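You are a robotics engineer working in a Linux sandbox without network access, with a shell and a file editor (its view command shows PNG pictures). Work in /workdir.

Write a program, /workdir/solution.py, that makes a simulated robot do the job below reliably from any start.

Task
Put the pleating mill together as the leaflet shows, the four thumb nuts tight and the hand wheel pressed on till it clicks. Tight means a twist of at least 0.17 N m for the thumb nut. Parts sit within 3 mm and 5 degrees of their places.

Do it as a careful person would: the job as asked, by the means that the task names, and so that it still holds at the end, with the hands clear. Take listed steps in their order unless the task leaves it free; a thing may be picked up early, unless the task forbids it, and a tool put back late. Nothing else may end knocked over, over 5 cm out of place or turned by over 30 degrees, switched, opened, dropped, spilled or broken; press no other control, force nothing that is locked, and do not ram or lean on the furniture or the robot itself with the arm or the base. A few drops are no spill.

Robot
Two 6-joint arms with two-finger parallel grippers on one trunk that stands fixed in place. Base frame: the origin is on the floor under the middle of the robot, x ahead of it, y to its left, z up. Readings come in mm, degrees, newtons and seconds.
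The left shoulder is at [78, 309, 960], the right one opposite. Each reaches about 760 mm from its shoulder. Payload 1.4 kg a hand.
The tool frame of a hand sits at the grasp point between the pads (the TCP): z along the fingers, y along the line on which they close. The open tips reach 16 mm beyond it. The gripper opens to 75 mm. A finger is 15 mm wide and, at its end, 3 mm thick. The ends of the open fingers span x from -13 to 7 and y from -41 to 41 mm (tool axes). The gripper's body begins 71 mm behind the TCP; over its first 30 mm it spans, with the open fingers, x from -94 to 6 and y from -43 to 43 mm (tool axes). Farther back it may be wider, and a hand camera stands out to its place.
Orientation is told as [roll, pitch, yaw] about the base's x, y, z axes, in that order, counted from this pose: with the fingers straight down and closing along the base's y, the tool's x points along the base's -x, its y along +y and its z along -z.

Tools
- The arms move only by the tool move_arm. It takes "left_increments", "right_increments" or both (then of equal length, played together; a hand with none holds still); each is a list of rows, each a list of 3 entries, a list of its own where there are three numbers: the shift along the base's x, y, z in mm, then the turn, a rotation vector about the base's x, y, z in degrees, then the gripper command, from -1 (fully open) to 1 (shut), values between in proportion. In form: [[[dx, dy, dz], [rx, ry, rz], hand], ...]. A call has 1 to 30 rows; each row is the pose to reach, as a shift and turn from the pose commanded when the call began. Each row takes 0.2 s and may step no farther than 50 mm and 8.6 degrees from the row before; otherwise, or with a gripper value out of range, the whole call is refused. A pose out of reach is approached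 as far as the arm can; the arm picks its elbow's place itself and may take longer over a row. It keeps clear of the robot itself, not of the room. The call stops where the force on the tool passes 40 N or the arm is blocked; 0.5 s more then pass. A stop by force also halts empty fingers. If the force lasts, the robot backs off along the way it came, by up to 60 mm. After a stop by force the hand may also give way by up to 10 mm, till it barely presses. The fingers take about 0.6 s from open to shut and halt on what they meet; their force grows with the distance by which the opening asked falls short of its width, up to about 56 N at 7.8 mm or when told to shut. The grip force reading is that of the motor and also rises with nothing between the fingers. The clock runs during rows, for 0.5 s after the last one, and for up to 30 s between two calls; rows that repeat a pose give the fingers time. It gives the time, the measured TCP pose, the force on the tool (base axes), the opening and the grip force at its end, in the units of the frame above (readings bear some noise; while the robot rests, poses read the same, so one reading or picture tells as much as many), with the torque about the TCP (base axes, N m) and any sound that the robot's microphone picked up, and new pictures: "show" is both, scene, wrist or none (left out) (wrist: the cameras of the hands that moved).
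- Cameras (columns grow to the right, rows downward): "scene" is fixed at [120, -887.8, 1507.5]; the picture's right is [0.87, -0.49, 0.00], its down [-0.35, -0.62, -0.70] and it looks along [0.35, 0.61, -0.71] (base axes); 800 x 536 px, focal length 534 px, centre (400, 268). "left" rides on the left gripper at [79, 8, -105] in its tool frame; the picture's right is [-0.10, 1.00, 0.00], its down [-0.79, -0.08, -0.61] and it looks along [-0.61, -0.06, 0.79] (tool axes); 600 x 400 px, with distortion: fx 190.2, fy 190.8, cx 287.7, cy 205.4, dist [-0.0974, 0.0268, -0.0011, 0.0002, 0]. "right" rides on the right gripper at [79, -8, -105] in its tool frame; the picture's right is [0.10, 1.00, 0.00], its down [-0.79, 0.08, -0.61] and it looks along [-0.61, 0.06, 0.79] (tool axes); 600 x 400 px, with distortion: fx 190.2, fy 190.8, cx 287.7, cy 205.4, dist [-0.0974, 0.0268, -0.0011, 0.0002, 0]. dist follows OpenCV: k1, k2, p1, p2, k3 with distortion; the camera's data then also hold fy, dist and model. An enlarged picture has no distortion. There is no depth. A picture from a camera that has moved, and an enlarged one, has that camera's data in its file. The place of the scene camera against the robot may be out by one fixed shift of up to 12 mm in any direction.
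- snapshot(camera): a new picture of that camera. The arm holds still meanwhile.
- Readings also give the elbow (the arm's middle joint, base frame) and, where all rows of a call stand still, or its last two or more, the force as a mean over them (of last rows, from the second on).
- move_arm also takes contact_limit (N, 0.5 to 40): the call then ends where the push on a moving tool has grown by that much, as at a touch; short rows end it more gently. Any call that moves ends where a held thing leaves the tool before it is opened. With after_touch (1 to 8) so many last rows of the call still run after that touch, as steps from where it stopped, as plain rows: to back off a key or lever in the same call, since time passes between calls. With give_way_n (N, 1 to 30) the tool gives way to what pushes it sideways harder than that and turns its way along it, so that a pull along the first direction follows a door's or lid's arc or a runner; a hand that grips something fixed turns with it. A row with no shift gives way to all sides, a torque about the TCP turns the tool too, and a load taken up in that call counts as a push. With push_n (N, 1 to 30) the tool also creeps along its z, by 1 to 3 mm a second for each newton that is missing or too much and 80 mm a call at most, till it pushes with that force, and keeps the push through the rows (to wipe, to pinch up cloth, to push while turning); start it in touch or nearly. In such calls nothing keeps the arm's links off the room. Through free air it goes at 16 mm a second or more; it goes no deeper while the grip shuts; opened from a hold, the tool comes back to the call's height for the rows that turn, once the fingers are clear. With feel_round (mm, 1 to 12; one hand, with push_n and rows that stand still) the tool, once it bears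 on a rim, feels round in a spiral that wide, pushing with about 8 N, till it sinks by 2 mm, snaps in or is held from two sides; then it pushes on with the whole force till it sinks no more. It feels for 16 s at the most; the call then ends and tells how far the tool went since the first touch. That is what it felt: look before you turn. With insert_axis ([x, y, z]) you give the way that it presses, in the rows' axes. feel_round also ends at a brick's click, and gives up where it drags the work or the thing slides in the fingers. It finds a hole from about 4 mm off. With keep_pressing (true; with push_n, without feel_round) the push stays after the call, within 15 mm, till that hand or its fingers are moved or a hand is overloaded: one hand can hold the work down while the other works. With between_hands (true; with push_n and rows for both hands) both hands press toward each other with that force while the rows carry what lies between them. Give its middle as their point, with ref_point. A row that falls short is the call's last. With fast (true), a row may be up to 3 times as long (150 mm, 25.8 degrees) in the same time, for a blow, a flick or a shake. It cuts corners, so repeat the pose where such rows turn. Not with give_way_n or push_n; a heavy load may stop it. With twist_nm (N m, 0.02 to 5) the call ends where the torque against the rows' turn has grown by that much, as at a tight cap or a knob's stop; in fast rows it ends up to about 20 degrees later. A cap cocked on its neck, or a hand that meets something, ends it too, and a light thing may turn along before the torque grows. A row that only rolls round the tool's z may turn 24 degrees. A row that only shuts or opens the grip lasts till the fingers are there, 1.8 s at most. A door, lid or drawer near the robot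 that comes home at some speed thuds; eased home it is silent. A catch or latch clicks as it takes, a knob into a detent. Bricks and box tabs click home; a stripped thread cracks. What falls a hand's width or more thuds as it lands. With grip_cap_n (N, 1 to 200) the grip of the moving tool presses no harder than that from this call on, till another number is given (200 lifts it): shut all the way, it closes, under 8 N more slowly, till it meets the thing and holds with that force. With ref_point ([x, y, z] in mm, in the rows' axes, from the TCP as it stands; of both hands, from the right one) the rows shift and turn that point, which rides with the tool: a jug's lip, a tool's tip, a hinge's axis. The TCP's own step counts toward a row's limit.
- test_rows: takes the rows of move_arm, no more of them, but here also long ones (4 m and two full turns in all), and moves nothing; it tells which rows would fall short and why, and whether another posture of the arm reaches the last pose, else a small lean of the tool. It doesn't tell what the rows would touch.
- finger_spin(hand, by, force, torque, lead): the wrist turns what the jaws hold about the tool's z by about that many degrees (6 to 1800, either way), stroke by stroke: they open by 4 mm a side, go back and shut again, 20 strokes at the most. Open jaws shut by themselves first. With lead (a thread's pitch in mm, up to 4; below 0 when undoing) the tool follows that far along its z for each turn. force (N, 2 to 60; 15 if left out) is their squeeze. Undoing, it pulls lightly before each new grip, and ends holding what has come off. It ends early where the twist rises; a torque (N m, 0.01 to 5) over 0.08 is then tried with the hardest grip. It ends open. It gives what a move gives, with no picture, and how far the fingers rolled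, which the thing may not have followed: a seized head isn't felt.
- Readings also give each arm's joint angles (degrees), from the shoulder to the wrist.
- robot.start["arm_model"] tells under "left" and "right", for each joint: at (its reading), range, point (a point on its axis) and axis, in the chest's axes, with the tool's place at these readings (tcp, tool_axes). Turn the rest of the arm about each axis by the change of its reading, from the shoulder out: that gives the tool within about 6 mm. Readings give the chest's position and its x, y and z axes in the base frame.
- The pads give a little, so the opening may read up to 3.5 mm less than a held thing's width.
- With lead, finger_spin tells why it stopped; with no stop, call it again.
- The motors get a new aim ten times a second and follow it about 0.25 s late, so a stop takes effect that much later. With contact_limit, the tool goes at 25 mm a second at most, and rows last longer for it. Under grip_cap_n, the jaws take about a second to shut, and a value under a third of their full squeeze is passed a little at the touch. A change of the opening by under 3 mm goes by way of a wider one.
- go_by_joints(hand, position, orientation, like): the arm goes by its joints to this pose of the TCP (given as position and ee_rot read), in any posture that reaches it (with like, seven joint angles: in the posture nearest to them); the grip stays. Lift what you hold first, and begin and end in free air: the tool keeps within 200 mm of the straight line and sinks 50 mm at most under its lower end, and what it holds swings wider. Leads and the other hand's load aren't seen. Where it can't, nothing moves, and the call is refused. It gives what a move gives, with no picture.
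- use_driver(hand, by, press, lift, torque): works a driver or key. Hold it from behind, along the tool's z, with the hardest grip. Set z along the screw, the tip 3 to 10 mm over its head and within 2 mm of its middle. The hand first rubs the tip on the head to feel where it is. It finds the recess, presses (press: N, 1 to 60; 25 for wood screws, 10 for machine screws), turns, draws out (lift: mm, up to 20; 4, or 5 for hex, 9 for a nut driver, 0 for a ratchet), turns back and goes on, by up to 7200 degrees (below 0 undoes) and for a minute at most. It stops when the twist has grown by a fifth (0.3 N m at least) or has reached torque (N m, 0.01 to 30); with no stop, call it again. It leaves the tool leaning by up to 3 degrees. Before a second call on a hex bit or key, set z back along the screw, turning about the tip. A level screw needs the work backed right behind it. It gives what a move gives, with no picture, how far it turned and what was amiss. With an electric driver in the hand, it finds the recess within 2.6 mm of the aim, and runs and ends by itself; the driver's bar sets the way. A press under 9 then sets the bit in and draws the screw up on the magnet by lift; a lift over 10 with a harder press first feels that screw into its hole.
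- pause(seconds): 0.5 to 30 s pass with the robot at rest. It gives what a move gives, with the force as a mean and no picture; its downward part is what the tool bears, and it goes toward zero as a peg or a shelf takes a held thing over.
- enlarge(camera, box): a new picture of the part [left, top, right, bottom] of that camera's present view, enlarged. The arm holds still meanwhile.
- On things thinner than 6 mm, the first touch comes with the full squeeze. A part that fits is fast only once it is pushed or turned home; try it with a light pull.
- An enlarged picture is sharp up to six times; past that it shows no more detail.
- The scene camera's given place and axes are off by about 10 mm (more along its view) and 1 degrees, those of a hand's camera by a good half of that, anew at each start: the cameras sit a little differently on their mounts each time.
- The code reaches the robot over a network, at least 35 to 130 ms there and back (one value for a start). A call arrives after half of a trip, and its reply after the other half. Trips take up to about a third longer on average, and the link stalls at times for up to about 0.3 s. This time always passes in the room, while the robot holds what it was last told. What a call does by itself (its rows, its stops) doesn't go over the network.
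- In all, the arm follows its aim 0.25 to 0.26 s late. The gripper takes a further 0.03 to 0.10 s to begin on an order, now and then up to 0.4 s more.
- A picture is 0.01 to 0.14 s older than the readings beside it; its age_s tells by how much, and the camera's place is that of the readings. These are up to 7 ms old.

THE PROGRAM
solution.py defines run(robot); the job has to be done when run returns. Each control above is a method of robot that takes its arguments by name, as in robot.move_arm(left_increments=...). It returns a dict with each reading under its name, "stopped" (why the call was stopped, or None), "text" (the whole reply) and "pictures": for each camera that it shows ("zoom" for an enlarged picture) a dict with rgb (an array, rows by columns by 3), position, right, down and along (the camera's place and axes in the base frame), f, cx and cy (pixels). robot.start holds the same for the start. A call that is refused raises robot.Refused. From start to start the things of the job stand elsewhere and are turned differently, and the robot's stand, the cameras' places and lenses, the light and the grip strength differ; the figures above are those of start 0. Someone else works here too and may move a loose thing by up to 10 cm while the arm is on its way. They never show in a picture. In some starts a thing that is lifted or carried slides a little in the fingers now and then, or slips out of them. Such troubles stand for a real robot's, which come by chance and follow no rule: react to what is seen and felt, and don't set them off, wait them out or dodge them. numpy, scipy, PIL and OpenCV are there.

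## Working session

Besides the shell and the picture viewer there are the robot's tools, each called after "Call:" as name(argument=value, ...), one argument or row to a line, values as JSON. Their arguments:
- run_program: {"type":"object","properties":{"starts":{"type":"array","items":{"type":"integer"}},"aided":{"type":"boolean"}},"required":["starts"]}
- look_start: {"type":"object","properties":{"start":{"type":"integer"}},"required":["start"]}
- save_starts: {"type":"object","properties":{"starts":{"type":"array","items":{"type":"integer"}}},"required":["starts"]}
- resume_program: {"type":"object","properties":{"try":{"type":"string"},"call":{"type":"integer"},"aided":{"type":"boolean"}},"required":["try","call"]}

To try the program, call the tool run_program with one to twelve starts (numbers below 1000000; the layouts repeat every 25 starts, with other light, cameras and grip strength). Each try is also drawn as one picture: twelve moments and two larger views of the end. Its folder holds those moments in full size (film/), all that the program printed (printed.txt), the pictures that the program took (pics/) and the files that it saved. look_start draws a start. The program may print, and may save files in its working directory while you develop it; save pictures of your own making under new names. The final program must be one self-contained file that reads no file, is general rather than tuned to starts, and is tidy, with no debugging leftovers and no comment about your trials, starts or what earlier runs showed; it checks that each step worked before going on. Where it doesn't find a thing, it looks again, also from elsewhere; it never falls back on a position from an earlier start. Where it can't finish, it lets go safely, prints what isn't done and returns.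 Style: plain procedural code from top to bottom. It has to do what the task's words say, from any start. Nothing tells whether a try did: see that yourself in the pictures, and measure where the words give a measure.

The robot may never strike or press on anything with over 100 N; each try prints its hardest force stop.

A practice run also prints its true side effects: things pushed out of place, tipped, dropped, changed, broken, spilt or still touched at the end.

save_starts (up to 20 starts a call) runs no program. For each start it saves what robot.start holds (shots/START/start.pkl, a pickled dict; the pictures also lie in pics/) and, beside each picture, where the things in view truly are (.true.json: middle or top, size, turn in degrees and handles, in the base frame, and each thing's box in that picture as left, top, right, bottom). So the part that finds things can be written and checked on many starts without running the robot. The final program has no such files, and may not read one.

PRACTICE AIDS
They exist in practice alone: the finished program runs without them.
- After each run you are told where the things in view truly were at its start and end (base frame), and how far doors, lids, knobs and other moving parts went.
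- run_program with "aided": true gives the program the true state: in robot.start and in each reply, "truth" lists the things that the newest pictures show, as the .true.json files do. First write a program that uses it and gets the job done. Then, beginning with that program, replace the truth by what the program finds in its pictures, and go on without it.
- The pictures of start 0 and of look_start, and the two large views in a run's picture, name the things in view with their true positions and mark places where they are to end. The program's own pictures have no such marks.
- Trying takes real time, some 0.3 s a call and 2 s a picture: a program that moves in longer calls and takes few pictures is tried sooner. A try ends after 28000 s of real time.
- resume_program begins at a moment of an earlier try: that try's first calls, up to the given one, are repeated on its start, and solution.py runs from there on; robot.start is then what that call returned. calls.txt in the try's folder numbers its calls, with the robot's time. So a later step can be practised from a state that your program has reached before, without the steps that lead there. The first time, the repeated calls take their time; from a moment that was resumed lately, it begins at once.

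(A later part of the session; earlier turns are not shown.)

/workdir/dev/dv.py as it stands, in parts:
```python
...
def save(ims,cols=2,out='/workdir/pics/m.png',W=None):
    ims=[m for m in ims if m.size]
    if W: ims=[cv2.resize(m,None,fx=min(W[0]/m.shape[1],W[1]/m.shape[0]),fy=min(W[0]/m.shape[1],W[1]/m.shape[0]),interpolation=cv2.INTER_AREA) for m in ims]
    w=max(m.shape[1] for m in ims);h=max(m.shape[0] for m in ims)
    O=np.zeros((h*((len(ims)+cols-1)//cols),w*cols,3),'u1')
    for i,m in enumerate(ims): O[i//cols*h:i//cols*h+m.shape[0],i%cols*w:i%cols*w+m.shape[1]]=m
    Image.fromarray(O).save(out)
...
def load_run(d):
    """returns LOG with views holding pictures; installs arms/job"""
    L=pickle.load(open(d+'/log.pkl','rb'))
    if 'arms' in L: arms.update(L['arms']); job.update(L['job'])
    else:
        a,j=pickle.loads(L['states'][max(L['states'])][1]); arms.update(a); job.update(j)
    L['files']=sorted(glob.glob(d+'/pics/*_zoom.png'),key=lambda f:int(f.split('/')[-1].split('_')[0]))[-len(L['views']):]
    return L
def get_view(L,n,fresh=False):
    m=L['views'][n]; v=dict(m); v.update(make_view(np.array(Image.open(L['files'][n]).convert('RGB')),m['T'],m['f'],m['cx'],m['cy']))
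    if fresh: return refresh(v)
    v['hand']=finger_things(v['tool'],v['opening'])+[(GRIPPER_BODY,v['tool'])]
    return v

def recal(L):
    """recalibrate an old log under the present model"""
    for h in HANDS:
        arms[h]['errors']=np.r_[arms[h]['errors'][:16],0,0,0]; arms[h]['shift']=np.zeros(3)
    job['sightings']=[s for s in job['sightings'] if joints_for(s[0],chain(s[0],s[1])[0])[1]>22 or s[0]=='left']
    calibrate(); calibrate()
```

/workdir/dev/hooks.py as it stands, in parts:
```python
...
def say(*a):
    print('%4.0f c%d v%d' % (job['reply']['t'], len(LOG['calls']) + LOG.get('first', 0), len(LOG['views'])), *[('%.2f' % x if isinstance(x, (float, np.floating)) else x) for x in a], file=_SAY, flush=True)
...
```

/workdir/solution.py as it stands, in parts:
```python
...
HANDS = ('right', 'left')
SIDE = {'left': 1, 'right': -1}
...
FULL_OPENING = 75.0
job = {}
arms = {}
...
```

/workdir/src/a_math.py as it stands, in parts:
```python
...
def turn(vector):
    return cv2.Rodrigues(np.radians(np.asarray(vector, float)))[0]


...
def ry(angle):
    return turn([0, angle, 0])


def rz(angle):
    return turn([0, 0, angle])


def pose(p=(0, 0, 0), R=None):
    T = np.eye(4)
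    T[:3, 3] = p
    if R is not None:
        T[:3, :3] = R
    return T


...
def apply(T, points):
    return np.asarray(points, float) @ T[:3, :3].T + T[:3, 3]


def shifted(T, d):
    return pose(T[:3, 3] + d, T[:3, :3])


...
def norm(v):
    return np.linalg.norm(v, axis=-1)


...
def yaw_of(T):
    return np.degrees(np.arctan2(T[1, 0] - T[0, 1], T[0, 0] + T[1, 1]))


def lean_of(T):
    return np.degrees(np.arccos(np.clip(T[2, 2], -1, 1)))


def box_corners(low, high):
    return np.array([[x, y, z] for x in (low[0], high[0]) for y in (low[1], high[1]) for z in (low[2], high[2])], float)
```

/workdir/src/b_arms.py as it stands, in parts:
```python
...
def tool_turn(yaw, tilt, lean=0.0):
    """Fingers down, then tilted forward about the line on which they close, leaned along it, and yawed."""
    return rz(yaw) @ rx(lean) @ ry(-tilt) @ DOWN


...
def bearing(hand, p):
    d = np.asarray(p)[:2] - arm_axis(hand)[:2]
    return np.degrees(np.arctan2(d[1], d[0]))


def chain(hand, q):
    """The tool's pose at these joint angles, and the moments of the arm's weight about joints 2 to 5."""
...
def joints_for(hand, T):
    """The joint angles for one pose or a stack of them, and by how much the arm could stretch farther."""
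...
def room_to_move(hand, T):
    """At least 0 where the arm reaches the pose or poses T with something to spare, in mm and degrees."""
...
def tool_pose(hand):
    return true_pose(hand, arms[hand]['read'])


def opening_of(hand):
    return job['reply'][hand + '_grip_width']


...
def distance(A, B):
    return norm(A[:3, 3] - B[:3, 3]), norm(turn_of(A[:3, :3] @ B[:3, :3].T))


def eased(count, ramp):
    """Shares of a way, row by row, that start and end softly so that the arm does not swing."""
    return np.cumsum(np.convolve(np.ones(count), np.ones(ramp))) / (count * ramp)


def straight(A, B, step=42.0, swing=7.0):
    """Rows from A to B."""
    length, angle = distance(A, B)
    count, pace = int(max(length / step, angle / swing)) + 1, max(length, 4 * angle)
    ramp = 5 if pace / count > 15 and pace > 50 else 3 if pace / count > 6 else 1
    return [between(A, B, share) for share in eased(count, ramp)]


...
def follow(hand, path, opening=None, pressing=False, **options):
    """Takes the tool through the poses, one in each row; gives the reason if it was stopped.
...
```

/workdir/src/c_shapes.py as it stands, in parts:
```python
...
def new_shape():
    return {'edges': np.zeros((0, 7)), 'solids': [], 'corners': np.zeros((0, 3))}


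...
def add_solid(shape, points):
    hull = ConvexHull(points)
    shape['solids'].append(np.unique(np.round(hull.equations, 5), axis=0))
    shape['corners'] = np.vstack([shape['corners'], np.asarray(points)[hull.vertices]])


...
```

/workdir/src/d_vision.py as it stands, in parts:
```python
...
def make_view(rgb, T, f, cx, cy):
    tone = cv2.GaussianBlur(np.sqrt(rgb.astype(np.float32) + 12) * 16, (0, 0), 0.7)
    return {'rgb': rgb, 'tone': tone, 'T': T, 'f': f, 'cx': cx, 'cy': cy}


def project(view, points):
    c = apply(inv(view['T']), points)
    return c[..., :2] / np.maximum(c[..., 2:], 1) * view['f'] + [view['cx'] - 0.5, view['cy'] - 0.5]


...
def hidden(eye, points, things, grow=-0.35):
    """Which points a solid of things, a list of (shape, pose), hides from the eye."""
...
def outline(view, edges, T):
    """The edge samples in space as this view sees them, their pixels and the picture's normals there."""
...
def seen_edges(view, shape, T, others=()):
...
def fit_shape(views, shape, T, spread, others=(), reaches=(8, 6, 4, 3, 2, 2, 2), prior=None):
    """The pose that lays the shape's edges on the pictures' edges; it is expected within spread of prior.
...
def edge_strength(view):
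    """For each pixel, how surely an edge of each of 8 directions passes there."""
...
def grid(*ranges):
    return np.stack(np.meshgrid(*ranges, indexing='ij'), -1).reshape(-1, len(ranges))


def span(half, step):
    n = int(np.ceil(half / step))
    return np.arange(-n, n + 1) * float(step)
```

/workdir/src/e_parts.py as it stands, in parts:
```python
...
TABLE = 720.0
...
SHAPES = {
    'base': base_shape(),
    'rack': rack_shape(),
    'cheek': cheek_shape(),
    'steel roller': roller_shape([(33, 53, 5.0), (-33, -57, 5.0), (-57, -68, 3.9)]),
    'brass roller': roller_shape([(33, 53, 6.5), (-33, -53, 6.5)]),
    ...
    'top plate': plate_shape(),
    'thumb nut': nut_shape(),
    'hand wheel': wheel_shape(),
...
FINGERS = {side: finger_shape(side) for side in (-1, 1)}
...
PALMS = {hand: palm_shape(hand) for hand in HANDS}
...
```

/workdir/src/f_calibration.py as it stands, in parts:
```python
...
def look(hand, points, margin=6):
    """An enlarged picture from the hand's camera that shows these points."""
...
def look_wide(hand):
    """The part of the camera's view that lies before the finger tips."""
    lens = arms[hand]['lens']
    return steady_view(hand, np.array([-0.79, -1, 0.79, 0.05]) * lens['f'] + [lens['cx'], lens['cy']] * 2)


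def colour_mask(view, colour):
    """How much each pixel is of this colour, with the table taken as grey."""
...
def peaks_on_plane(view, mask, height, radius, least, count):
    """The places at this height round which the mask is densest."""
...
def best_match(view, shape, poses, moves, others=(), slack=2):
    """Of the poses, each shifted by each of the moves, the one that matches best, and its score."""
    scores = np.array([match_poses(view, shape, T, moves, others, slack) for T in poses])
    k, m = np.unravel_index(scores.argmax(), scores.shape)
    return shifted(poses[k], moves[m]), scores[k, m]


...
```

View /workdir/start0/pics/000_scene.png

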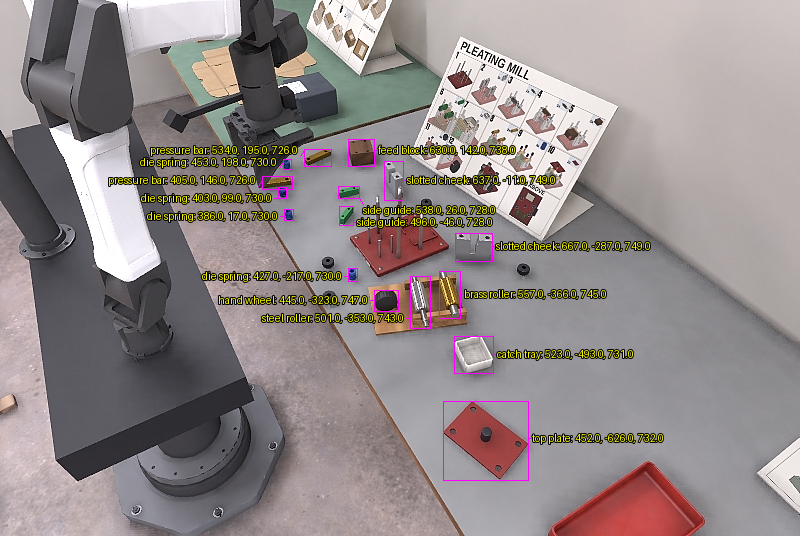

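```bash
cd /workdir; cat > /tmp/a.py <<'E'
exec(open('dev/dv.py').read())
L=load_run('runs/012_start25'); 
ims=[]
for n,m in enumerate(L['views']):
    v=get_view(L,n); print(n,m['by'],round(m['f']),v['rgb'].shape,m['tool'][:3,3],m['opening'])
    if n>=len(L['views'])-9 and 340<m['f']<385: ims.append(v['rgb'])
save(ims,2)
E
python /tmp/a.py
```

```text
0 left 452 (396, 600, 3) [277.11 439.66 984.21] 75.1
1 left 452 (396, 600, 3) [330.48 399.18 959.78] 22.4
2 right 452 (396, 600, 3) [ 242.98 -484.64 1017.49] 75.0
3 right 452 (396, 600, 3) [ 399.95 -129.59  988.95] 21.8
4 right 346 (396, 600, 3) [ 399.98 -129.29  989.  ] 21.8
5 right 397 (396, 600, 3) [ 455.16 -210.44  922.86] 74.9
6 right 409 (396, 600, 3) [ 522.47 -248.8   941.82] 74.9
7 right 409 (396, 600, 3) [ 522.5  -248.8   941.84] 74.9
8 right 487 (396, 600, 3) [ 482.92 -139.61  928.89] 74.9
9 right 668 (396, 600, 3) [ 417.04 -184.35  898.34] 74.9
10 right 668 (396, 600, 3) [ 417.17 -184.49  898.64] 74.9
11 right 487 (396, 600, 3) [ 438.55 -256.54  901.27] 74.9
12 right 487 (396, 600, 3) [ 438.55 -256.45  901.28] 74.9
13 right 346 (396, 600, 3) [ 399.37 -129.17  990.69] 74.9
14 right 346 (396, 600, 3) [ 491.18 -148.99  981.38] 74.9
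15 right 346 (396, 600, 3) [ 489.11 -441.07  979.36] 74.9
16 right 346 (396, 600, 3) [ 399.81 -459.79  990.24] 74.9
17 left 438 (396, 600, 3) [453.23 -86.16 898.55] 75.1
18 left 422 (396, 600, 3) [495.45 -69.13 904.65] 75.1
19 left 510 (396, 600, 3) [ 438.12 -109.12  893.6 ] 75.1
20 left 500 (396, 600, 3) [471.88 -74.57 898.82] 75.1
21 left 503 (396, 600, 3) [ 455.08 -107.41  908.14] 75.1
22 left 346 (396, 600, 3) [490.47 150.54 982.21] 75.1
23 left 346 (396, 600, 3) [400.77 218.79 989.35] 75.1
```

View /workdir/pics/m.png

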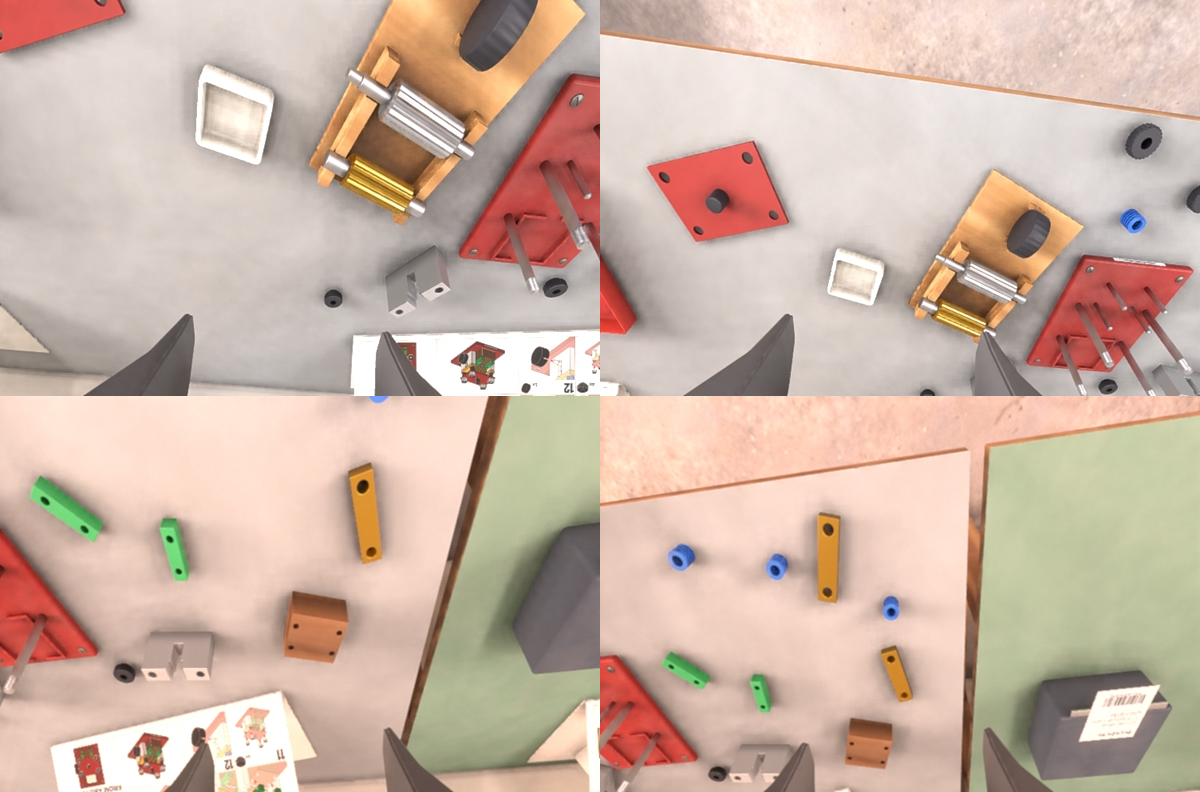

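```bash
cd /workdir; python - <<'E'
import re
s=open('src/c_shapes.py').read()
s=s.replace("return {'edges': np.zeros((0, 7)), 'solids': [], 'corners': np.zeros((0, 3))}","return {'edges': np.zeros((0, 7)), 'solids': [], 'hulls': [], 'corners': np.zeros((0, 3))}")
s=s.replace("""    shape['corners'] = np.vstack([shape['corners'], np.asarray(points)[hull.vertices]])""","""    shape['hulls'].append(np.asarray(points, float)[hull.vertices])
    shape['corners'] = np.vstack(shape['hulls'])""")
open('src/c_shapes.py','w').write(s)
E
cat > /tmp/a.py <<'E'
exec(open('dev/dv.py').read())
import json
def truth_of(layout):
    T={}
    for c in ['scene','left','right']:
        for t in json.load(open(f'shots/{layout}/pics/000_{c}.true.json'))['things']: T[(t['name'],tuple(t['centre']))]=t
    return list(T.values())
print(truth_of(0)[0], {t['name'] for t in truth_of(0)})
out={}
for k in range(12):
    if k==9: continue
    L=load_run('runs/012_start%d'%(25+k)); recal(L)
    ns=[n for n,m in enumerate(L['views']) if n>4 and abs(m['f']-L['views'][-1 if m['by']=='left' else 4]['f'])<.5]
    vs=[get_view(L,n,True) for n in ns]
    for v in vs: del v['tone']
    out[k]=dict(views=vs,mill=job['mill'].copy(),arms=pickle.loads(pickle.dumps(arms)),truth=truth_of(k))
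    print(k,ns,job['mill'][:2,3],yaw_of(job['mill']))
pickle.dump(out,open('dev/survey.pkl','wb'))
E
python /tmp/a.py
```

```text
{'name': 'steel roller', 'centre': [501.0, -353.0, 743.0], 'size': [25.0, 25.0, 121.0], 'yaw': -16.0, 'tilt': 90, 'foot_top_z': [730.0, 756.0], 'box': [154, 181, 208, 207]} {'slotted cheek', 'brass roller', 'steel roller', 'catch tray', 'die spring', 'hand wheel', 'side guide', 'feed block', 'top plate', 'pressure bar'}
0 [13, 14, 15, 16, 22, 23] [ 556.34 -181.93] -0.6848112909719851
1 [13, 14, 15, 16, 17, 18, 26, 27] [ 506.14 -180.56] -0.1702884557935767
2 [11, 12, 13, 14, 15, 16, 32, 33] [ 507.59 -181.85] -0.41969386718752505
3 [11, 12, 13, 14, 15, 21, 22] [508.28 -80.26] -0.1346424213752504
4 [13, 14, 15, 16, 23, 24] [507.25  19.9 ] -0.012197684823034544
5 [11, 12, 13, 14, 15, 24, 25] [ 507.33 -130.33] -0.2040206716500848
6 [11, 12, 13, 14, 15, 22, 23] [506.84 -81.08] -0.18055812791829498
7 [14, 15, 16, 17, 23, 24] [506.86 -79.61] -0.052104903955557696
8 [12, 13, 14, 15, 22, 23] [507.4 -80.1] 0.100408867229413
10 [11, 12, 13, 14, 20, 21] [507.59 -81.07] -0.5563486900108331
11 [14, 15, 16, 17, 18, 26, 27] [ 554.17 -134.95] -1.6525589635624123
```

```bash
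cd /workdir; cat > src/g_finding.py <<'E'
# ---------------------------------------------------------------- finding the parts
# A thing has a kind, a pose T and a state: loose, held, placed or fixed.

KINDS = {  # how many, colour, after how many degrees it looks the same again
    'rack': (1, 'wood', 360),
    'top plate': (1, 'red', 180),
    'spring': (4, 'blue', 0),
    'side guide': (2, 'green', 180),
    'pressure bar': (2, 'gold', 180),
    'feed block': (1, 'wood', 180),
    'tray': (1, 'white', 180),
    'thumb nut': (4, 'black', 0),
    'cheek': (2, 'grey', 180),
    'steel roller': (1, 'grey', 360),
    'brass roller': (1, 'gold', 180),
    'hand wheel': (1, 'black', 360),
}
ON_RACK = {'steel roller': (0, 0, 23), 'brass roller': (57.5, 0, 25), 'hand wheel': (-62, 0, 26.5)}


def solids(things):
    return [(SHAPES[thing['kind']], thing['T']) for thing in things]


def others_than(*things):
    return [other for other in job['things'] if all(other is not thing for thing in things)]


def silhouette(view, things, grow=0):
    mask = np.zeros(view['rgb'].shape[:2], np.uint8)
    for shape, T in things:
        for corners in shape['hulls']:
            points = apply(T, corners)
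            if np.all((points - view['T'][:3, 3]) @ view['T'][:3, 2] > 10):
                cv2.fillConvexPoly(mask, cv2.convexHull(np.round(project(view, points) * 8).astype(np.int32)), 1, shift=3)
    return (cv2.dilate(mask, np.ones((2 * grow + 1,) * 2)) if grow else mask) > 0


def busy_mask(view):
    """Where there are edges, as opposed to the bare table."""
    return np.clip(2.5 * cv2.blur(edge_strength(view)[0].max(0).clip(0), (5, 5)), 0, 1)


def likeness(view, kind, T, others):
    """How well the colours bear out that a part of this kind is at T: it fills its outline and ends there."""
    colour = KINDS[kind][1]
    mask, shape = colour_mask(view, colour), SHAPES[kind]
    inside, taken = silhouette(view, [(shape, T)]), silhouette(view, view['hand'] + others, 2)
    grow = int(3 * view['f'] / norm(T[:3, 3] - view['T'][:3, 3])) + 2
    around = silhouette(view, [(shape, T)], 2 * grow) & ~silhouette(view, [(shape, T)], grow) & ~taken
    cover = mask[inside & ~taken].mean() if np.sum(inside & ~taken) > 30 else 0
    spill = (busy_mask(view) if colour == 'grey' else mask)[around].mean() if around.any() else 0
    return min(cover / 0.6, 1) * (1 - spill)


def judge(view, kind, T, spread, others, reaches=(5, 4, 3, 2, 2, 2)):
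    """Fits a part near T; gives its pose and a score from 0 to 1."""
    shape = SHAPES[kind]
    T, share, count = fit_shape([view], shape, T, spread, others, reaches)
    whole = np.sum(~hidden(view['T'][:3, 3], outline(view, shape['edges'], T)[0], [(shape, T)]))
    job['why'] = (share, count / max(whole, 1), likeness(view, kind, T, others))  # dev
    return T, share * min(count / max(0.7 * whole, 1), 1) * likeness(view, kind, T, others)


def search(view, kind, rest, p, reach, others, yaws=None):
    """The best pose of a part that lies on the table as rest does, within reach of the place p."""
    period = KINDS[kind][2]
    if yaws is None:
        yaws = np.arange(0, period, 10.0) if period else [0]
    near = [(shape, T) for shape, T in others if norm(T[:2, 3] - p[:2]) < 220]
    poses = [pose([p[0], p[1], TABLE], rz(yaw)) @ rest for yaw in yaws]
    slack = int(np.clip(1.6 * view['f'] / norm(p - view['T'][:3, 3]), 2, 6))
    T, _ = best_match(view, SHAPES[kind], poses, grid(span(reach, 2), span(reach, 2), [0]), near, slack)
    return judge(view, kind, T, spread_on_table(T, 6, 8 if period else 0.1), near, np.array([2.5, 2, 1.5, 1, 1, 1]) * slack)


def spread_on_table(T, aside, around):
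    """The stiffness of a fit that lets a part slide and turn on the table, but hardly rise or tip."""
    R = np.kron(np.eye(2), T[:3, :3])
    return R.T @ np.diag(1 / np.square([aside, aside, 1, 0.3, 0.3, around])) @ R


def on_table(p):
    return 300 < p[0] < 770 and -700 < p[1] < 480


def candidates(view, kind, rest, others):
    """Parts of this kind in the view, other than the known ones, as (score, pose)."""
    count, colour, _ = KINDS[kind]
    size = np.ptp(apply(rest, SHAPES[kind]['corners']), axis=0)
    mask = colour_mask(view, colour) * ~silhouette(view, view['hand'] + others, 3)
    if colour == 'grey':
        mask = mask * busy_mask(view)
    places = peaks_on_plane(view, mask, TABLE + 0.6 * size[2], size.max() / 2, 0.12, 25)
    found = []
    for p in [p for p in places if on_table(p)][:count + 3]:
        T, score = search(view, kind, rest, p, 6 + size.max() / 5, others)
        found.append((score, T))
        job.setdefault('whys', []).append((kind, score, T, job['why']))  # dev
    return found
E
cat > dev/t_det.py <<'E'
exec(open('dev/dv.py').read())
S=pickle.load(open('dev/survey.pkl','rb'))
NAME={'die spring':'spring','slotted cheek':'cheek','catch tray':'tray'}
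def load(k):
    s=S[k]; arms.update(s['arms']); job['mill']=s['mill']
    return [dict(v,**make_view(v['rgb'],v['T'],v['f'],v['cx'],v['cy'])) for v in s['views']], s['truth']
if __name__=='__main__' and len(sys.argv)>1:
  for k in map(int,sys.argv[1:]):
    views,truth=load(k)
    for kind in ['rack','top plate','spring','side guide','pressure bar','feed block','tray','thumb nut','cheek']:
        t0=time.time(); job['whys']=[]
        for v in views: candidates(v,kind,np.eye(4),[(SHAPES['base'],job['mill'])])
        tr=[t for t in truth if NAME.get(t['name'],t['name'])==('steel roller' if kind=='rack' else kind)]
        good,bad=[],[]
        for _,s,T,why in job['whys']:
            d=[norm(T[:2,3]-t['centre'][:2]) for t in tr]
            (good if d and min(d)<12 else bad).append('%s%.2f(%.2f %.2f %.2f)'%(('#%d '%np.argmin(d) if d and min(d)<12 else '%d,%d '%tuple(T[:2,3])),s,*why))
        bad=sorted(bad,key=lambda b:-float(b.split()[1][:4]))
        print(k,kind,'%.1fs'%(time.time()-t0),' '.join(sorted(good)),'| BAD',' '.join(bad[:3 if tr else 12]))
E
python dev/t_det.py 0 1
```

```text
0 rack 16.7s #0 0.39(0.40 0.78 0.99) #0 0.46(0.46 1.00 1.00) #0 0.49(0.50 0.98 0.99) | BAD 663,175 0.17(0.25 0.69 0.69) 540,-333 0.17(0.32 0.61 0.61) 676,174 0.09(0.14 0.87 0.67)
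0 top plate 1.3s #0 0.10(0.45 0.15 1.00) #0 0.85(0.85 1.00 1.00) | BAD 
0 spring 0.6s #0 0.78(0.78 1.00 1.00) #0 0.80(0.80 1.00 1.00) #1 0.78(0.78 1.00 1.00) #1 0.79(0.79 1.00 1.00) #2 0.82(0.82 1.00 1.00) #2 0.85(0.85 1.00 1.00) #3 0.54(0.87 0.44 1.00) #3 0.78(0.78 1.00 1.00) | BAD 
0 side guide 2.1s #0 0.63(0.63 1.00 1.00) #0 0.65(0.65 1.00 1.00) #0 0.70(0.70 1.00 1.00) #0 0.71(0.71 1.00 1.00) #1 0.63(0.63 1.00 1.00) #1 0.66(0.66 0.98 1.00) #1 0.66(0.66 1.00 1.00) #1 0.82(0.82 1.00 1.00) | BAD 
0 pressure bar 4.7s #0 0.70(0.70 1.00 1.00) #0 0.76(0.84 0.64 1.00) #1 0.68(0.68 1.00 1.00) #1 0.71(0.71 1.00 1.00) #1 0.80(0.80 1.00 1.00) | BAD 569,-359 0.50(0.65 0.92 0.77) 566,-358 0.46(0.57 1.00 0.80) 573,-384 0.45(0.69 1.00 0.65)
0 feed block 6.2s #0 0.61(0.61 1.00 1.00) #0 0.69(0.69 1.00 1.00) #0 0.77(0.77 0.95 1.00) #0 0.77(0.77 1.00 1.00) | BAD 536,-362 0.26(0.46 1.00 0.57) 530,-328 0.25(0.44 1.00 0.56) 455,-292 0.21(0.27 1.00 0.78)
0 tray 5.2s #0 0.48(0.56 1.00 0.85) #0 0.53(0.53 1.00 1.00) | BAD 782,39 0.17(0.35 0.81 0.47) 527,-352 0.14(0.44 0.84 0.31) 317,-197 0.13(0.36 0.58 0.43)
0 thumb nut 1.5s  | BAD 671,-104 0.84(0.84 1.00 1.00) 672,-107 0.84(0.84 1.00 1.00) 726,-379 0.83(0.83 1.00 1.00) 726,-379 0.83(0.83 1.00 1.00) 671,-107 0.81(0.81 1.00 1.00) 671,-109 0.80(0.80 0.88 1.00) 362,-248 0.79(0.79 1.00 1.00) 362,-250 0.79(0.79 1.00 1.00) 399,-163 0.77(0.77 1.00 1.00) 664,-95 0.77(0.77 1.00 1.00) 662,-99 0.75(0.75 1.00 1.00) 400,-166 0.42(0.85 0.35 1.00)
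0 cheek 8.7s #0 0.17(0.60 0.34 0.59) #0 0.38(0.47 1.00 0.82) #0 0.54(0.61 0.69 0.90) #0 0.56(0.62 1.00 0.89) #1 0.34(0.44 1.00 0.77) #1 0.47(0.58 1.00 0.82) | BAD 587,-86 0.27(0.44 0.95 0.61) 622,-48 0.22(0.27 1.00 0.83) 603,475 0.20(0.28 1.00 0.71)
1 rack 18.1s #0 0.43(0.44 1.00 0.99) #0 0.47(0.48 1.00 0.99) #0 0.49(0.49 1.00 0.99) #0 0.49(0.50 1.00 0.99) #0 0.53(0.54 0.83 0.99) #0 0.54(0.55 0.83 0.99) | BAD 697,60 0.10(0.19 1.00 0.51) 707,36 0.06(0.16 0.41 0.64) 643,60 0.06(0.15 0.94 0.41)
1 top plate 1.3s #0 0.86(0.86 1.00 1.00) #0 0.87(0.87 1.00 1.00) | BAD 
1 spring 1.0s #0 0.78(0.78 1.00 1.00) #0 0.81(0.81 1.00 1.00) #0 0.82(0.82 1.00 1.00) #0 0.85(0.85 1.00 1.00) #0 0.86(0.86 1.00 1.00) #1 0.78(0.78 1.00 1.00) #1 0.82(0.82 1.00 1.00) #2 0.73(0.73 1.00 1.00) #2 0.75(0.75 1.00 1.00) #3 0.73(0.73 1.00 1.00) #3 0.74(0.74 1.00 1.00) | BAD 339,-255 0.08(0.28 0.46 0.41) 342,-252 0.06(0.25 0.42 0.43)
1 side guide 1.7s #0 0.68(0.68 1.00 1.00) #0 0.71(0.71 1.00 1.00) #0 0.81(0.81 1.00 1.00) #0 0.81(0.81 1.00 1.00) #0 0.82(0.82 0.98 1.00) #1 0.72(0.72 1.00 1.00) #1 0.72(0.72 1.00 1.00) #1 0.74(0.74 1.00 1.00) | BAD 
1 pressure bar 8.3s #0 0.39(0.82 0.33 1.00) #0 0.69(0.82 0.58 1.00) #0 0.69(0.82 0.58 1.00) #0 0.73(0.73 1.01 1.00) #0 0.82(0.82 0.92 1.00) #0 0.82(0.82 1.00 1.00) #0 0.82(0.82 1.00 1.00) #0 0.84(0.84 0.92 1.00) #1 0.69(0.69 1.00 1.00) #1 0.73(0.73 1.00 1.00) #1 0.82(0.82 1.00 1.00) #1 0.82(0.82 1.00 1.00) #1 0.83(0.83 1.00 1.00) | BAD 693,-334 0.50(0.69 1.00 0.72) 693,-334 0.49(0.68 1.00 0.72) 686,-340 0.49(0.61 1.00 0.80)
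1 feed block 8.8s #0 0.48(0.80 0.47 0.90) #0 0.71(0.81 0.61 1.00) #0 0.71(0.81 0.61 1.00) #0 0.75(0.75 1.00 1.00) #0 0.84(0.84 1.00 1.00) | BAD 621,-299 0.29(0.51 1.00 0.56) 631,-302 0.28(0.50 1.00 0.57) 559,-376 0.26(0.33 1.00 0.80)
1 tray 6.7s #0 0.38(0.58 0.45 1.00) #0 0.38(0.58 0.46 1.00) #0 0.63(0.63 1.00 1.00) #0 0.64(0.64 1.00 1.00) #0 0.71(0.71 1.00 1.00) | BAD 761,-186 0.17(0.30 1.00 0.59) 565,480 0.17(0.36 1.00 0.49) 746,-192 0.16(0.35 0.51 0.61)
1 thumb nut 2.3s  | BAD 439,-327 0.83(0.83 1.00 1.00) 439,-327 0.83(0.83 1.00 1.00) 440,-323 0.82(0.82 1.00 1.00) 440,-323 0.82(0.82 1.00 1.00) 386,-261 0.81(0.81 1.00 1.00) 386,-261 0.80(0.80 1.00 1.00) 446,-97 0.78(0.81 1.00 0.96) 447,-98 0.78(0.81 1.00 0.96) 364,-317 0.78(0.78 1.00 1.00) 364,-317 0.77(0.77 1.00 1.00) 387,-257 0.62(0.79 1.00 0.78) 387,-257 0.61(0.79 1.00 0.78)
1 cheek 12.1s #0 0.46(0.60 1.00 0.78) #0 0.47(0.60 1.00 0.78) #0 0.48(0.58 1.00 0.83) #0 0.49(0.57 1.00 0.87) | BAD 635,394 0.27(0.34 1.00 0.79) 742,-81 0.22(0.30 1.00 0.71) 734,-106 0.19(0.30 1.00 0.64)
```

```bash
cd /workdir; cat > src/g_finding.py <<'E'
# ---------------------------------------------------------------- finding the parts
# A thing has a kind, a pose T and a state: loose, held, placed or fixed.

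KINDS = {  # how many, colour, after how many degrees it looks the same again
    'rack': (1, 'wood', 360),
    'top plate': (1, 'red', 180),
    'spring': (4, 'blue', 0),
    'side guide': (2, 'green', 180),
    'pressure bar': (2, 'gold', 180),
    'feed block': (1, 'wood', 180),
    'tray': (1, 'white', 180),
    'thumb nut': (4, 'black', 0),
    'cheek': (2, 'grey', 180),
    'steel roller': (1, 'grey', 360),
    'brass roller': (1, 'gold', 180),
    'hand wheel': (1, 'black', 360),
}
ON_RACK = {'steel roller': (0, 0, 23), 'brass roller': (57.5, 0, 25), 'hand wheel': (-62, 0, 26.5)}
SURVEY = [('right', 490, -150, 24), ('right', 490, -440, 24), ('right', 400, -460, 10), ('right', 400, -130, 10),
          ('left', 400, 200, 10), ('left', 490, 150, 24), ('left', 490, 340, 24), ('left', 350, 330, 3), ('left', 350, 40, 3),
          ('right', 350, -290, 3), ('right', 540, -300, 32), ('right', 470, -580, 20), ('left', 520, 60, 32)]


def solids(things):
    return [(SHAPES[thing['kind']], thing['T']) for thing in things]


def corners_of(thing):
    return apply(thing['T'], SHAPES[thing['kind']]['corners'])


def things_of(kind, *states):
    return [thing for thing in job['things'] if thing['kind'] == kind and (not states or thing['state'] in states)]


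def others_than(*things):
    return [other for other in job['things'] if other['state'] != 'held' and all(other is not thing for thing in things)]


def missing_kinds():
    return [kind for kind in KINDS if len(things_of(kind)) < KINDS[kind][0]]


def silhouette(view, things, grow=0):
    mask = np.zeros(view['rgb'].shape[:2], np.uint8)
    for shape, T in things:
        for corners in shape['hulls']:
            points = apply(T, corners)
            if np.all((points - view['T'][:3, 3]) @ view['T'][:3, 2] > 10):
                cv2.fillConvexPoly(mask, cv2.convexHull(np.round(project(view, points) * 8).astype(np.int32)), 1, shift=3)
    return (cv2.dilate(mask, np.ones((2 * grow + 1,) * 2)) if grow else mask) > 0


def pixels_per_mm(view, p):
    return view['f'] / norm(p - view['T'][:3, 3])


def busy_mask(view):
    """Where there are edges, as opposed to the bare table."""
    return np.clip(2.5 * cv2.blur(edge_strength(view)[0].max(0).clip(0), (5, 5)), 0, 1)


def likeness(view, kind, T, others):
    """How well the colours bear out that a part of this kind is at T: it fills its outline and ends there."""
    colour, part = KINDS[kind][1], [(SHAPES[kind], T)]
    mask, grow = colour_mask(view, colour), int(3 * pixels_per_mm(view, T[:3, 3])) + 2
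    inside, free = silhouette(view, part), ~silhouette(view, view['hand'] + others, 2)
    around = silhouette(view, part, 2 * grow) & ~silhouette(view, part, grow) & free
    cover = mask[inside & free].mean() if np.sum(inside & free) > 30 else 0.6
    spill = (busy_mask(view) if colour == 'grey' else mask)[around].mean() if around.any() else 0
    return min(cover / 0.6, 1) * (1 - spill)


def share_in_sight(view, shape, T, others):
    facing = ~hidden(view['T'][:3, 3], outline(view, shape['edges'], T)[0], [(shape, T)])
    return len(seen_edges(view, shape, T, others)) / max(facing.sum(), 1)


def spread_on_table(T, aside, around):
    """The stiffness of a fit that lets a part slide and turn on the table, but hardly rise or tip."""
    R = np.kron(np.eye(2), T[:3, :3])
    return R.T @ np.diag(1 / np.square([aside, aside, 1, 0.3, 0.3, around])) @ R


def search(view, kind, T, reach, yaws, others):
    """The best pose of a part that is shifted along the table from T and turned by one of the yaws, and a score from 0 to 1."""
    shape, step = SHAPES[kind], max(reach / 7, 1.5)
    others = [other for other in others if norm(other[1][:2, 3] - T[:2, 3]) < 250]
    slack = int(np.clip(0.8 * step * pixels_per_mm(view, T[:3, 3]), 2, 7))
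    poses = [pose(T[:3, 3], rz(yaw) @ T[:3, :3]) for yaw in yaws]
    T, _ = best_match(view, shape, poses, grid(span(reach, step), span(reach, step), [0]), others, slack)
    reaches = np.maximum(np.array([2.5, 2, 1.5, 1, 0.7, 0.5, 0.3]) * slack, 2)
    T, share, _ = fit_shape([view], shape, T, spread_on_table(T, 6, 8 if len(yaws) > 1 else 0.1), others, reaches)
    job['why'] = (share, share_in_sight(view, shape, T, others), likeness(view, kind, T, others))  # dev
    return T, share * min(share_in_sight(view, shape, T, others) / 0.6, 1) * likeness(view, kind, T, others)


def search_near(view, kind, T, others, reach=8):
    return search(view, kind, T, reach, span(reach, 4) if KINDS[kind][2] or lean_of(T) > 20 else [0], others)


def candidates(view, kind, rest):
    """Where else a part of this kind may lie on the table as rest does, as (pose, score), the best first."""
    count, colour, period = KINDS[kind]
    others, size = solids(job['things']), np.ptp(apply(rest, SHAPES[kind]['corners']), axis=0)
    mask = colour_mask(view, colour) * ~silhouette(view, view['hand'] + others, 4) * (busy_mask(view) if colour == 'grey' else 1)
    places = peaks_on_plane(view, mask, TABLE + 0.6 * size[2], size.max() / 2, 0.12, 30)
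    places = [p for p in places if 300 < p[0] < 770 and -700 < p[1] < 480][:count + (7 if colour == 'grey' else 2)]
    yaws = np.arange(0, max(period, 1), 10.0)
    found = [search(view, kind, shifted(rest, [p[0], p[1], TABLE]), 6 + size.max() / 5, yaws, others) for p in places]
    return sorted([one for one in found if one[1] > 0.22], key=lambda one: -one[1])


def look_at(hand, kind, T, around=14):
    corners = apply(T, SHAPES[kind]['corners'])
    return look(hand, box_corners(corners.min(0) - [around, around, 0], corners.max(0) + [around, around, 0]))


def is_taken(T):
    return any(norm(thing['T'][:3, 3] - T[:3, 3]) < 15 for thing in job['things'])


def confirm(hand, kind, T):
    """Takes a closer look at a candidate, and adds it to the things if it holds up."""
    others = solids(job['things'])
    T, score = search_near(look_at(hand, kind, T), kind, T, others, 5)
    say('confirm', kind, T[:3, 3], yaw_of(T), score, np.array(job['why']))  # dev
    if score > 0.36 and not is_taken(T):
        job['things'].append({'kind': kind, 'T': T, 'state': 'fixed' if kind == 'rack' else 'loose'})
        if kind == 'rack':
            job['things'] += [{'kind': name, 'T': T @ pose(p), 'state': 'loose'} for name, p in ON_RACK.items() if not things_of(name)]


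def find_in_view(hand):
    view = look_wide(hand)
    for kind in missing_kinds():
        for T, score in candidates(view, kind, np.eye(4)) if kind not in ON_RACK else ():
            if kind in missing_kinds() and not is_taken(T):
                say('candidate', kind, T[:3, 3], score)  # dev
                confirm(hand, kind, T)


def survey():
    """Looks over the table till every part is found."""
    for hand, x, y, tilt in SURVEY:
        if missing_kinds():
            travel(hand, pose([x, y, 985], tool_turn(0, tilt)), FULL_OPENING)
            find_in_view(hand)
    return not missing_kinds()
E
cat > src/h_planning.py <<'E'
# ---------------------------------------------------------------- keeping clear of things

MAP_CORNER, MAP_SIZE = np.array([120, -850]), np.array([760, 1450])
MARGINS = (1.5, 3, 5, 8, 12)
CRUISE = TABLE + 72


def surface_points(hulls, gap):
    points = []
    for corners in hulls:
        for a, b, c in corners[ConvexHull(corners).simplices]:
            n = int(3 * max(norm(b - a), norm(c - a), norm(c - b)) / gap) + 1
            shares = grid(np.arange(n + 1), np.arange(n + 1)) / n
            points.append(a + shares[shares.sum(1) < 1.001] @ [b - a, c - a])
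    points = np.vstack([np.vstack(hulls)] + points)
    return points[np.unique(np.floor(points / gap), axis=0, return_index=True)[1]]


def hand_points(hand, opening):
    """Points all over the hand in the tool's frame; the fourth number picks the margin that each one needs."""
    if 'skin' not in arms[hand]:
        hulls = FINGERS[1]['hulls']
        finger = np.vstack([hulls[0], surface_points(hulls[:1], 4), surface_points(hulls[1:], 7)])
        palm = np.vstack([PALMS[hand]['corners'], surface_points(PALMS[hand]['hulls'], 9)])
        arms[hand]['skin'] = np.c_[finger, finger[:, 2] < -22], palm[palm[:, 2] > -140]
    finger, palm = arms[hand]['skin']
    finger = finger + [0, opening / 2, 0, 0]
    return np.vstack([finger, finger * [1, -1, 1, 1], np.c_[palm, np.full(len(palm), 2)]])


def load_points(hand):
    """The same for the hand as it is now, with what it holds."""
    points, held = hand_points(hand, opening_of(hand)), arms[hand]['held']
    if held is not None:
        part = apply(held['grip'], surface_points(SHAPES[held['kind']]['hulls'], 6))
        points = np.vstack([points, np.c_[part, np.zeros(len(part))]])
    return points


def height_maps(things):
    """For each margin, how high a point has to be over each place to keep that far from the things."""
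    ground = np.zeros(MAP_SIZE, np.float32)
    hulls = [apply(T, corners) for shape, T in solids(things) for corners in shape['hulls']]
    for points in sorted(hulls, key=lambda points: points[:, 2].max()):
        cells = np.round((points[:, :2] - MAP_CORNER)[:, ::-1] * 8).astype(np.int32)
        cv2.fillConvexPoly(ground, cv2.convexHull(cells), float(points[:, 2].max()), shift=3)
    discs = [cv2.getStructuringElement(cv2.MORPH_ELLIPSE, (2 * int(margin) + 1,) * 2) for margin in MARGINS]
    return np.array([cv2.dilate(ground, disc) + margin for disc, margin in zip(discs, MARGINS)])


def headroom(poses, points, maps, levels=(0,), floor=TABLE + 2.4):
    """For each level of margins and each pose, how far the points could sink; below 0 they are too near to something."""
    poses, rooms = np.float32(poses).reshape(-1, 4, 4), []
    xyz, classes = np.float32(np.c_[points[:, :3], np.ones(len(points))].T), points[:, 3].astype(np.int32)
    for first in range(0, max(len(poses), 1), 300):
        x, y, z = (poses[first:first + 300, axis] @ xyz for axis in range(3))
        cells = (np.clip(x - MAP_CORNER[0] + 0.5, 0, MAP_SIZE[0] - 1).astype(np.int32) * MAP_SIZE[1]
                 + np.clip(y - MAP_CORNER[1] + 0.5, 0, MAP_SIZE[1] - 1).astype(np.int32))
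        over_floor = (z - floor - 1.5 * classes).min(1)
        rooms.append([np.minimum((z - maps.ravel()[cells + np.minimum(classes + level, 4) * MAP_SIZE.prod()]).min(1), over_floor)
                      for level in levels])
    return np.concatenate(rooms, 1)


def raised(hand, T, height):
    """The pose T that much higher, tilted outward if the arm would not reach it otherwise."""
    wanted, angle = min(room_to_move(hand, T), 12), np.radians(bearing(hand, T[:3, 3]))
    poses = np.array([pose(T[:3, 3] + [0, 0, height], turn([tilt * np.sin(angle), -tilt * np.cos(angle), 0]) @ T[:3, :3])
                      for tilt in range(20)])
    return poses[np.argmax(np.minimum(room_to_move(hand, poses), wanted))]


def swing(hand, A, B):
    """Rows from A to B along which each joint turns evenly."""
    a, b = joints_for(hand, A)[0], joints_for(hand, B)[0]
    way = [chain(hand, a + (b - a) * share)[0] for share in np.linspace(0, 1, 13)]
    count = int(12 * np.max(np.divide([distance(*pair) for pair in zip(way[:-1], way[1:])], [44, 7.8]))) + 1
    return [chain(hand, a + (b - a) * share)[0] for share in eased(count, 4 if count > 2 else 2)]


def travel(hand, goal, opening=None):
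    """Goes up, over everything and down to the goal; the other arm gets out of the way first."""
    other = HANDS[hand == 'right']
    if not arms[other].get('parked', True):
        park(other)
    arms[hand]['parked'] = False
    start, maps = tool_pose(hand), height_maps(others_than())
    opening = arms[hand]['opening'] if opening is None else opening
    points = np.vstack([load_points(hand), hand_points(hand, opening)])
    floor = CRUISE if distance(start, goal)[0] > 70 else TABLE + 15
    lifts = np.maximum(-headroom([start, goal], points, maps, (3,), floor)[0], 0)
    for _ in range(12):
        A, B = raised(hand, start, lifts[0]), raised(hand, goal, lifts[1])
        over = swing(hand, A, B)
        rooms = headroom(over, points, maps, (3,), floor - 12)[0]
        if rooms.min() > -1:
            break
        share = (rooms.argmin() + 0.5) / len(over)
        lifts += (3 - rooms.min()) * np.minimum(2 * np.array([1 - share, share]), 1)
    up = straight(start, A) if lifts[0] > 1 else []
    down = straight(B, goal) if lifts[1] > 1 else []
    return follow(hand, up + over + down, [arms[hand]['opening']] * len(up) + [opening] * len(over + down))


def park(hand):
    travel(hand, pose([330, 400 * SIDE[hand], 960], tool_turn(10 * SIDE[hand], 5)))
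    arms[hand]['parked'] = True


# ---------------------------------------------------------------- choosing grasps
# A part is gripped by one of its boxes: middle, half sizes, and the axes along which the fingers may close.
# A box without depth stands for the side of a cylinder.

GRIP_BOXES = {
    'cheek': [((x, 0, 29), (13.8, 9, 29), 'yz') for x in (-21.2, 21.2)] + [((x, 0, 52), (13.8, 9, 6), 'x') for x in (-21.2, 21.2)],
    'steel roller': [((0, 0, 0), (12.7, 30, 0), 'x')],
    'brass roller': [((0, 0, 0), (12.7, 30, 0), 'x')],
    'feed block': [((0, 0, 18), (27.8, 29, 18), 'xyz')],
    'side guide': [((0, 0, 8), (23, 6, 8), 'xyz')],
    'tray': [((0, 0, 11), (20.5, 27.5, 10.5), 'y'), ((0, 0, 11), (25, 23, 10.5), 'x')],
    'pressure bar': [((0, 0, 6), (35, 9, 6), 'xyz')],
    'spring': [((0, 0, 10), (0, 7.5, 10), 'y'), ((0, 0, 10), (5, 5, 10), 'z')],
    'top plate': [((0, 0, 14), (0, 7.5, 10), 'y')],
    'thumb nut': [((0, 0, 10.5), (0, 11.6, 5.5), 'y'), ((0, 0, 8), (5, 5, 8), 'z')],
    'hand wheel': [((0, 0, 0), (20.3, 9, 0), 'x'), ((0, 0, 0), (14, 9, 14), 'y')],
}
HALF_TURNS = [np.eye(4), pose(R=rz(180))]
ROLLS = [pose(R=ry(angle)) for angle in span(36, 6)]
SPINS = [pose(R=rz(angle)) for angle in range(0, 360, 10)]
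SYMMETRIES = {'spring': SPINS, 'thumb nut': SPINS, 'steel roller': ROLLS, 'hand wheel': ROLLS,
              'brass roller': [A @ B for A in HALF_TURNS for B in ROLLS]}
GRASPS = {}


def penetrates(shape, points, depth=0.0):
    """For each set of points, whether one of them lies in the shape."""
    result = np.zeros(len(points), bool)
    low, high = shape['corners'].min(0) - 2, shape['corners'].max(0) + 2
    row, column = np.nonzero(np.all((points > low) & (points < high), -1))
    for planes in shape['solids']:
        result[row[(points[row, column] @ planes[:, :3].T + planes[:, 3]).max(1) < -depth]] = True
    return result


def box_grasps(middle, half, axis, up):
    """Tool poses that close on the box along this axis from above, and what speaks against each."""
    y = np.eye(3)[axis]
    frame = pose(middle, np.c_[np.cross(y, up), y, up])
    a, width, b = np.abs(frame[:3, :3].T @ half) * [1, 2, 1]
    face = grid(np.linspace(-a, a, int(a) + 1), [0], np.linspace(-b, b, int(b * (1 if a else 2)) + 1))
    choices = grid(span(a + 3, 6 if a > 8 else 3), np.arange(max(-b - 9, b - 26) + 1.5, b - 3, 2.5), span(48, 4), [0, 180])
    poses = np.array([pose([u, 0, w], tool_turn(0, tilt) @ rz(flip)) @ pose([0, 0, -16]) for u, w, tilt, flip in choices])
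    x, _, z = np.einsum('nji,npj->inp', poses[:, :3, :3], face - poses[:, None, :3, 3])
    touch = (x > -7.5) & (x < 6) & (np.abs(z) < 16)
    count = np.maximum(touch.sum(1), 1)
    mid_x, mid_z = (x * touch).sum(1) / count, (z * touch).sum(1) / count
    spread = np.sqrt((touch * ((x - mid_x[:, None]) ** 2 + (z - mid_z[:, None]) ** 2)).sum(1) / count)
    depth = np.minimum(16 - mid_z, 1.3 * np.minimum(6 - mid_x, mid_x + 7.5))
    keep = (spread > 1.6) & (depth > 2.4) & (choices[:, 2] * np.cos(np.radians(choices[:, 3])) > -38)
    return frame @ poses[keep], np.full(keep.sum(), width), 10 / spread[keep] + 14 / depth[keep] + max(width - 60, 0) / 3


def grasps_of(kind, up=(0, 0, 1)):
    """All grasps on a part whose axis up points upward, as tool poses in its frame, widths and costs."""
    key, shape = (kind, tuple(up)), SHAPES[kind]
    if key not in GRASPS:
        found = [box_grasps(middle, np.array(half), 'xyz'.index(axis), np.array(up, float))
                 for middle, half, axes in GRIP_BOXES[kind] for axis in axes if not up['xyz'.index(axis)]]
        poses, widths, costs = (np.concatenate(column) for column in zip(*found))
        if kind == 'top plate':
            poses, widths, costs = np.concatenate([spin @ poses for spin in SPINS[:18]]), np.tile(widths, 18), np.tile(costs, 18)
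        lever = apply(poses.transpose(1, 2, 0)[:, :, 0] * 0 + np.eye(4), poses[:, :3, 3] + 8 * poses[:, :3, 2]) - shape['corners'].mean(0)
        costs = costs + 0.04 * norm(np.cross(lever, up))
        keep = np.zeros(len(poses), bool)
        for width in np.unique(widths):
            points, rows = hand_points('right', width + 3.5), np.flatnonzero(widths == width)
            points = np.c_[points[points[:, 2] > -75, :3], np.ones(np.sum(points[:, 2] > -75))]
            for some in np.array_split(rows, len(rows) // 500 + 1):
                keep[some] = ~penetrates(shape, (poses[some, :3] @ points.T).transpose(0, 2, 1), -1.2)
        GRASPS[key] = poses[keep], widths[keep], costs[keep]
    return GRASPS[key]


def pose_costs(hand, poses, widths, maps, gaps, rise=0.0):
    """What speaks against having the hand at each of the poses and rise higher, and the opening that suits there."""
    widths = np.broadcast_to(widths, poses.shape[:-2])
    room = np.minimum(room_to_move(hand, poses), room_to_move(hand, poses + pose([0, 0, rise]) - np.eye(4)))
    tilt = np.degrees(np.arccos(np.clip(-poses[..., 2, 2], -1, 1)))
    plain = 0.025 * tilt + 0.008 * np.maximum(26 - room, 0) ** 2 * (2 if rise else 1) + 1.5 * np.abs(poses[..., 2, 1])
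    costs, openings = np.full(widths.shape, np.inf), np.zeros(widths.shape)
    for width in np.unique(widths):
        for gap, penalty in gaps:
            rows = (widths == width) & (room >= 0) & (costs > plain + penalty)
            opening = min(width + 2 * gap, FULL_OPENING)
            free = headroom(poses[rows], hand_points(hand, opening), maps, (0, 1, 2)) >= 0
            cost = plain[rows] + penalty + np.array([np.inf, 3, 1, 0])[free.sum(0)]
            openings[rows] = np.where(cost < costs[rows], opening, openings[rows])
            costs[rows] = np.minimum(cost, costs[rows])
    return costs, openings
E
sed -i 's/lever = apply(poses.transpose(1, 2, 0)\[:, :, 0\] \* 0 + np.eye(4), poses\[:, :3, 3\] + 8 \* poses\[:, :3, 2\]) - shape/lever = poses[:, :3, 3] + 8 * poses[:, :3, 2] - shape/' src/h_planning.py
cat > /tmp/a.py <<'E'
exec(open('dev/dv.py').read())
for h in HANDS: arms[h]={'errors':np.zeros(19),'shift':np.zeros(3)}
t=time.time(); print(hand_points('right',20).shape, time.time()-t)
for k in GRIP_BOXES:
    t=time.time(); P,W,C=grasps_of(k); print(k,len(P),np.unique(W),np.percentile(C,[0,10,50,90]),'%.1f'%(time.time()-t))
E
python /tmp/a.py
```

```text
(1541, 4) 0.11182904243469238
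cheek 5648 [18.  27.6] [3.2  3.74 5.38 8.3 ] 2.3
steel roller 980 [25.4] [3.43 4.34 5.46 8.48] 0.1
brass roller 980 [25.4] [3.37 4.31 5.27 8.35] 0.2
feed block 8802 [55.6 58. ] [2.61 3.21 4.41 7.76] 3.3
side guide 5820 [12. 46.] [2.75 3.4  4.8  8.08] 1.1
tray 6880 [50. 55.] [2.66 3.18 4.38 7.59] 1.5
pressure bar 5306 [18. 70.] [2.83 3.67 5.78 9.43] 1.0
spring 900 [15.] [3.29 3.82 5.8  9.44] 0.1
top plate 9216 [15.] [3.6  4.29 6.42 9.79] 1.2
thumb nut 620 [23.2] [ 4.51  4.95  6.61 10.12] 0.1
hand wheel 2706 [18.  40.6] [2.7  3.15 4.64 7.68] 0.5
```

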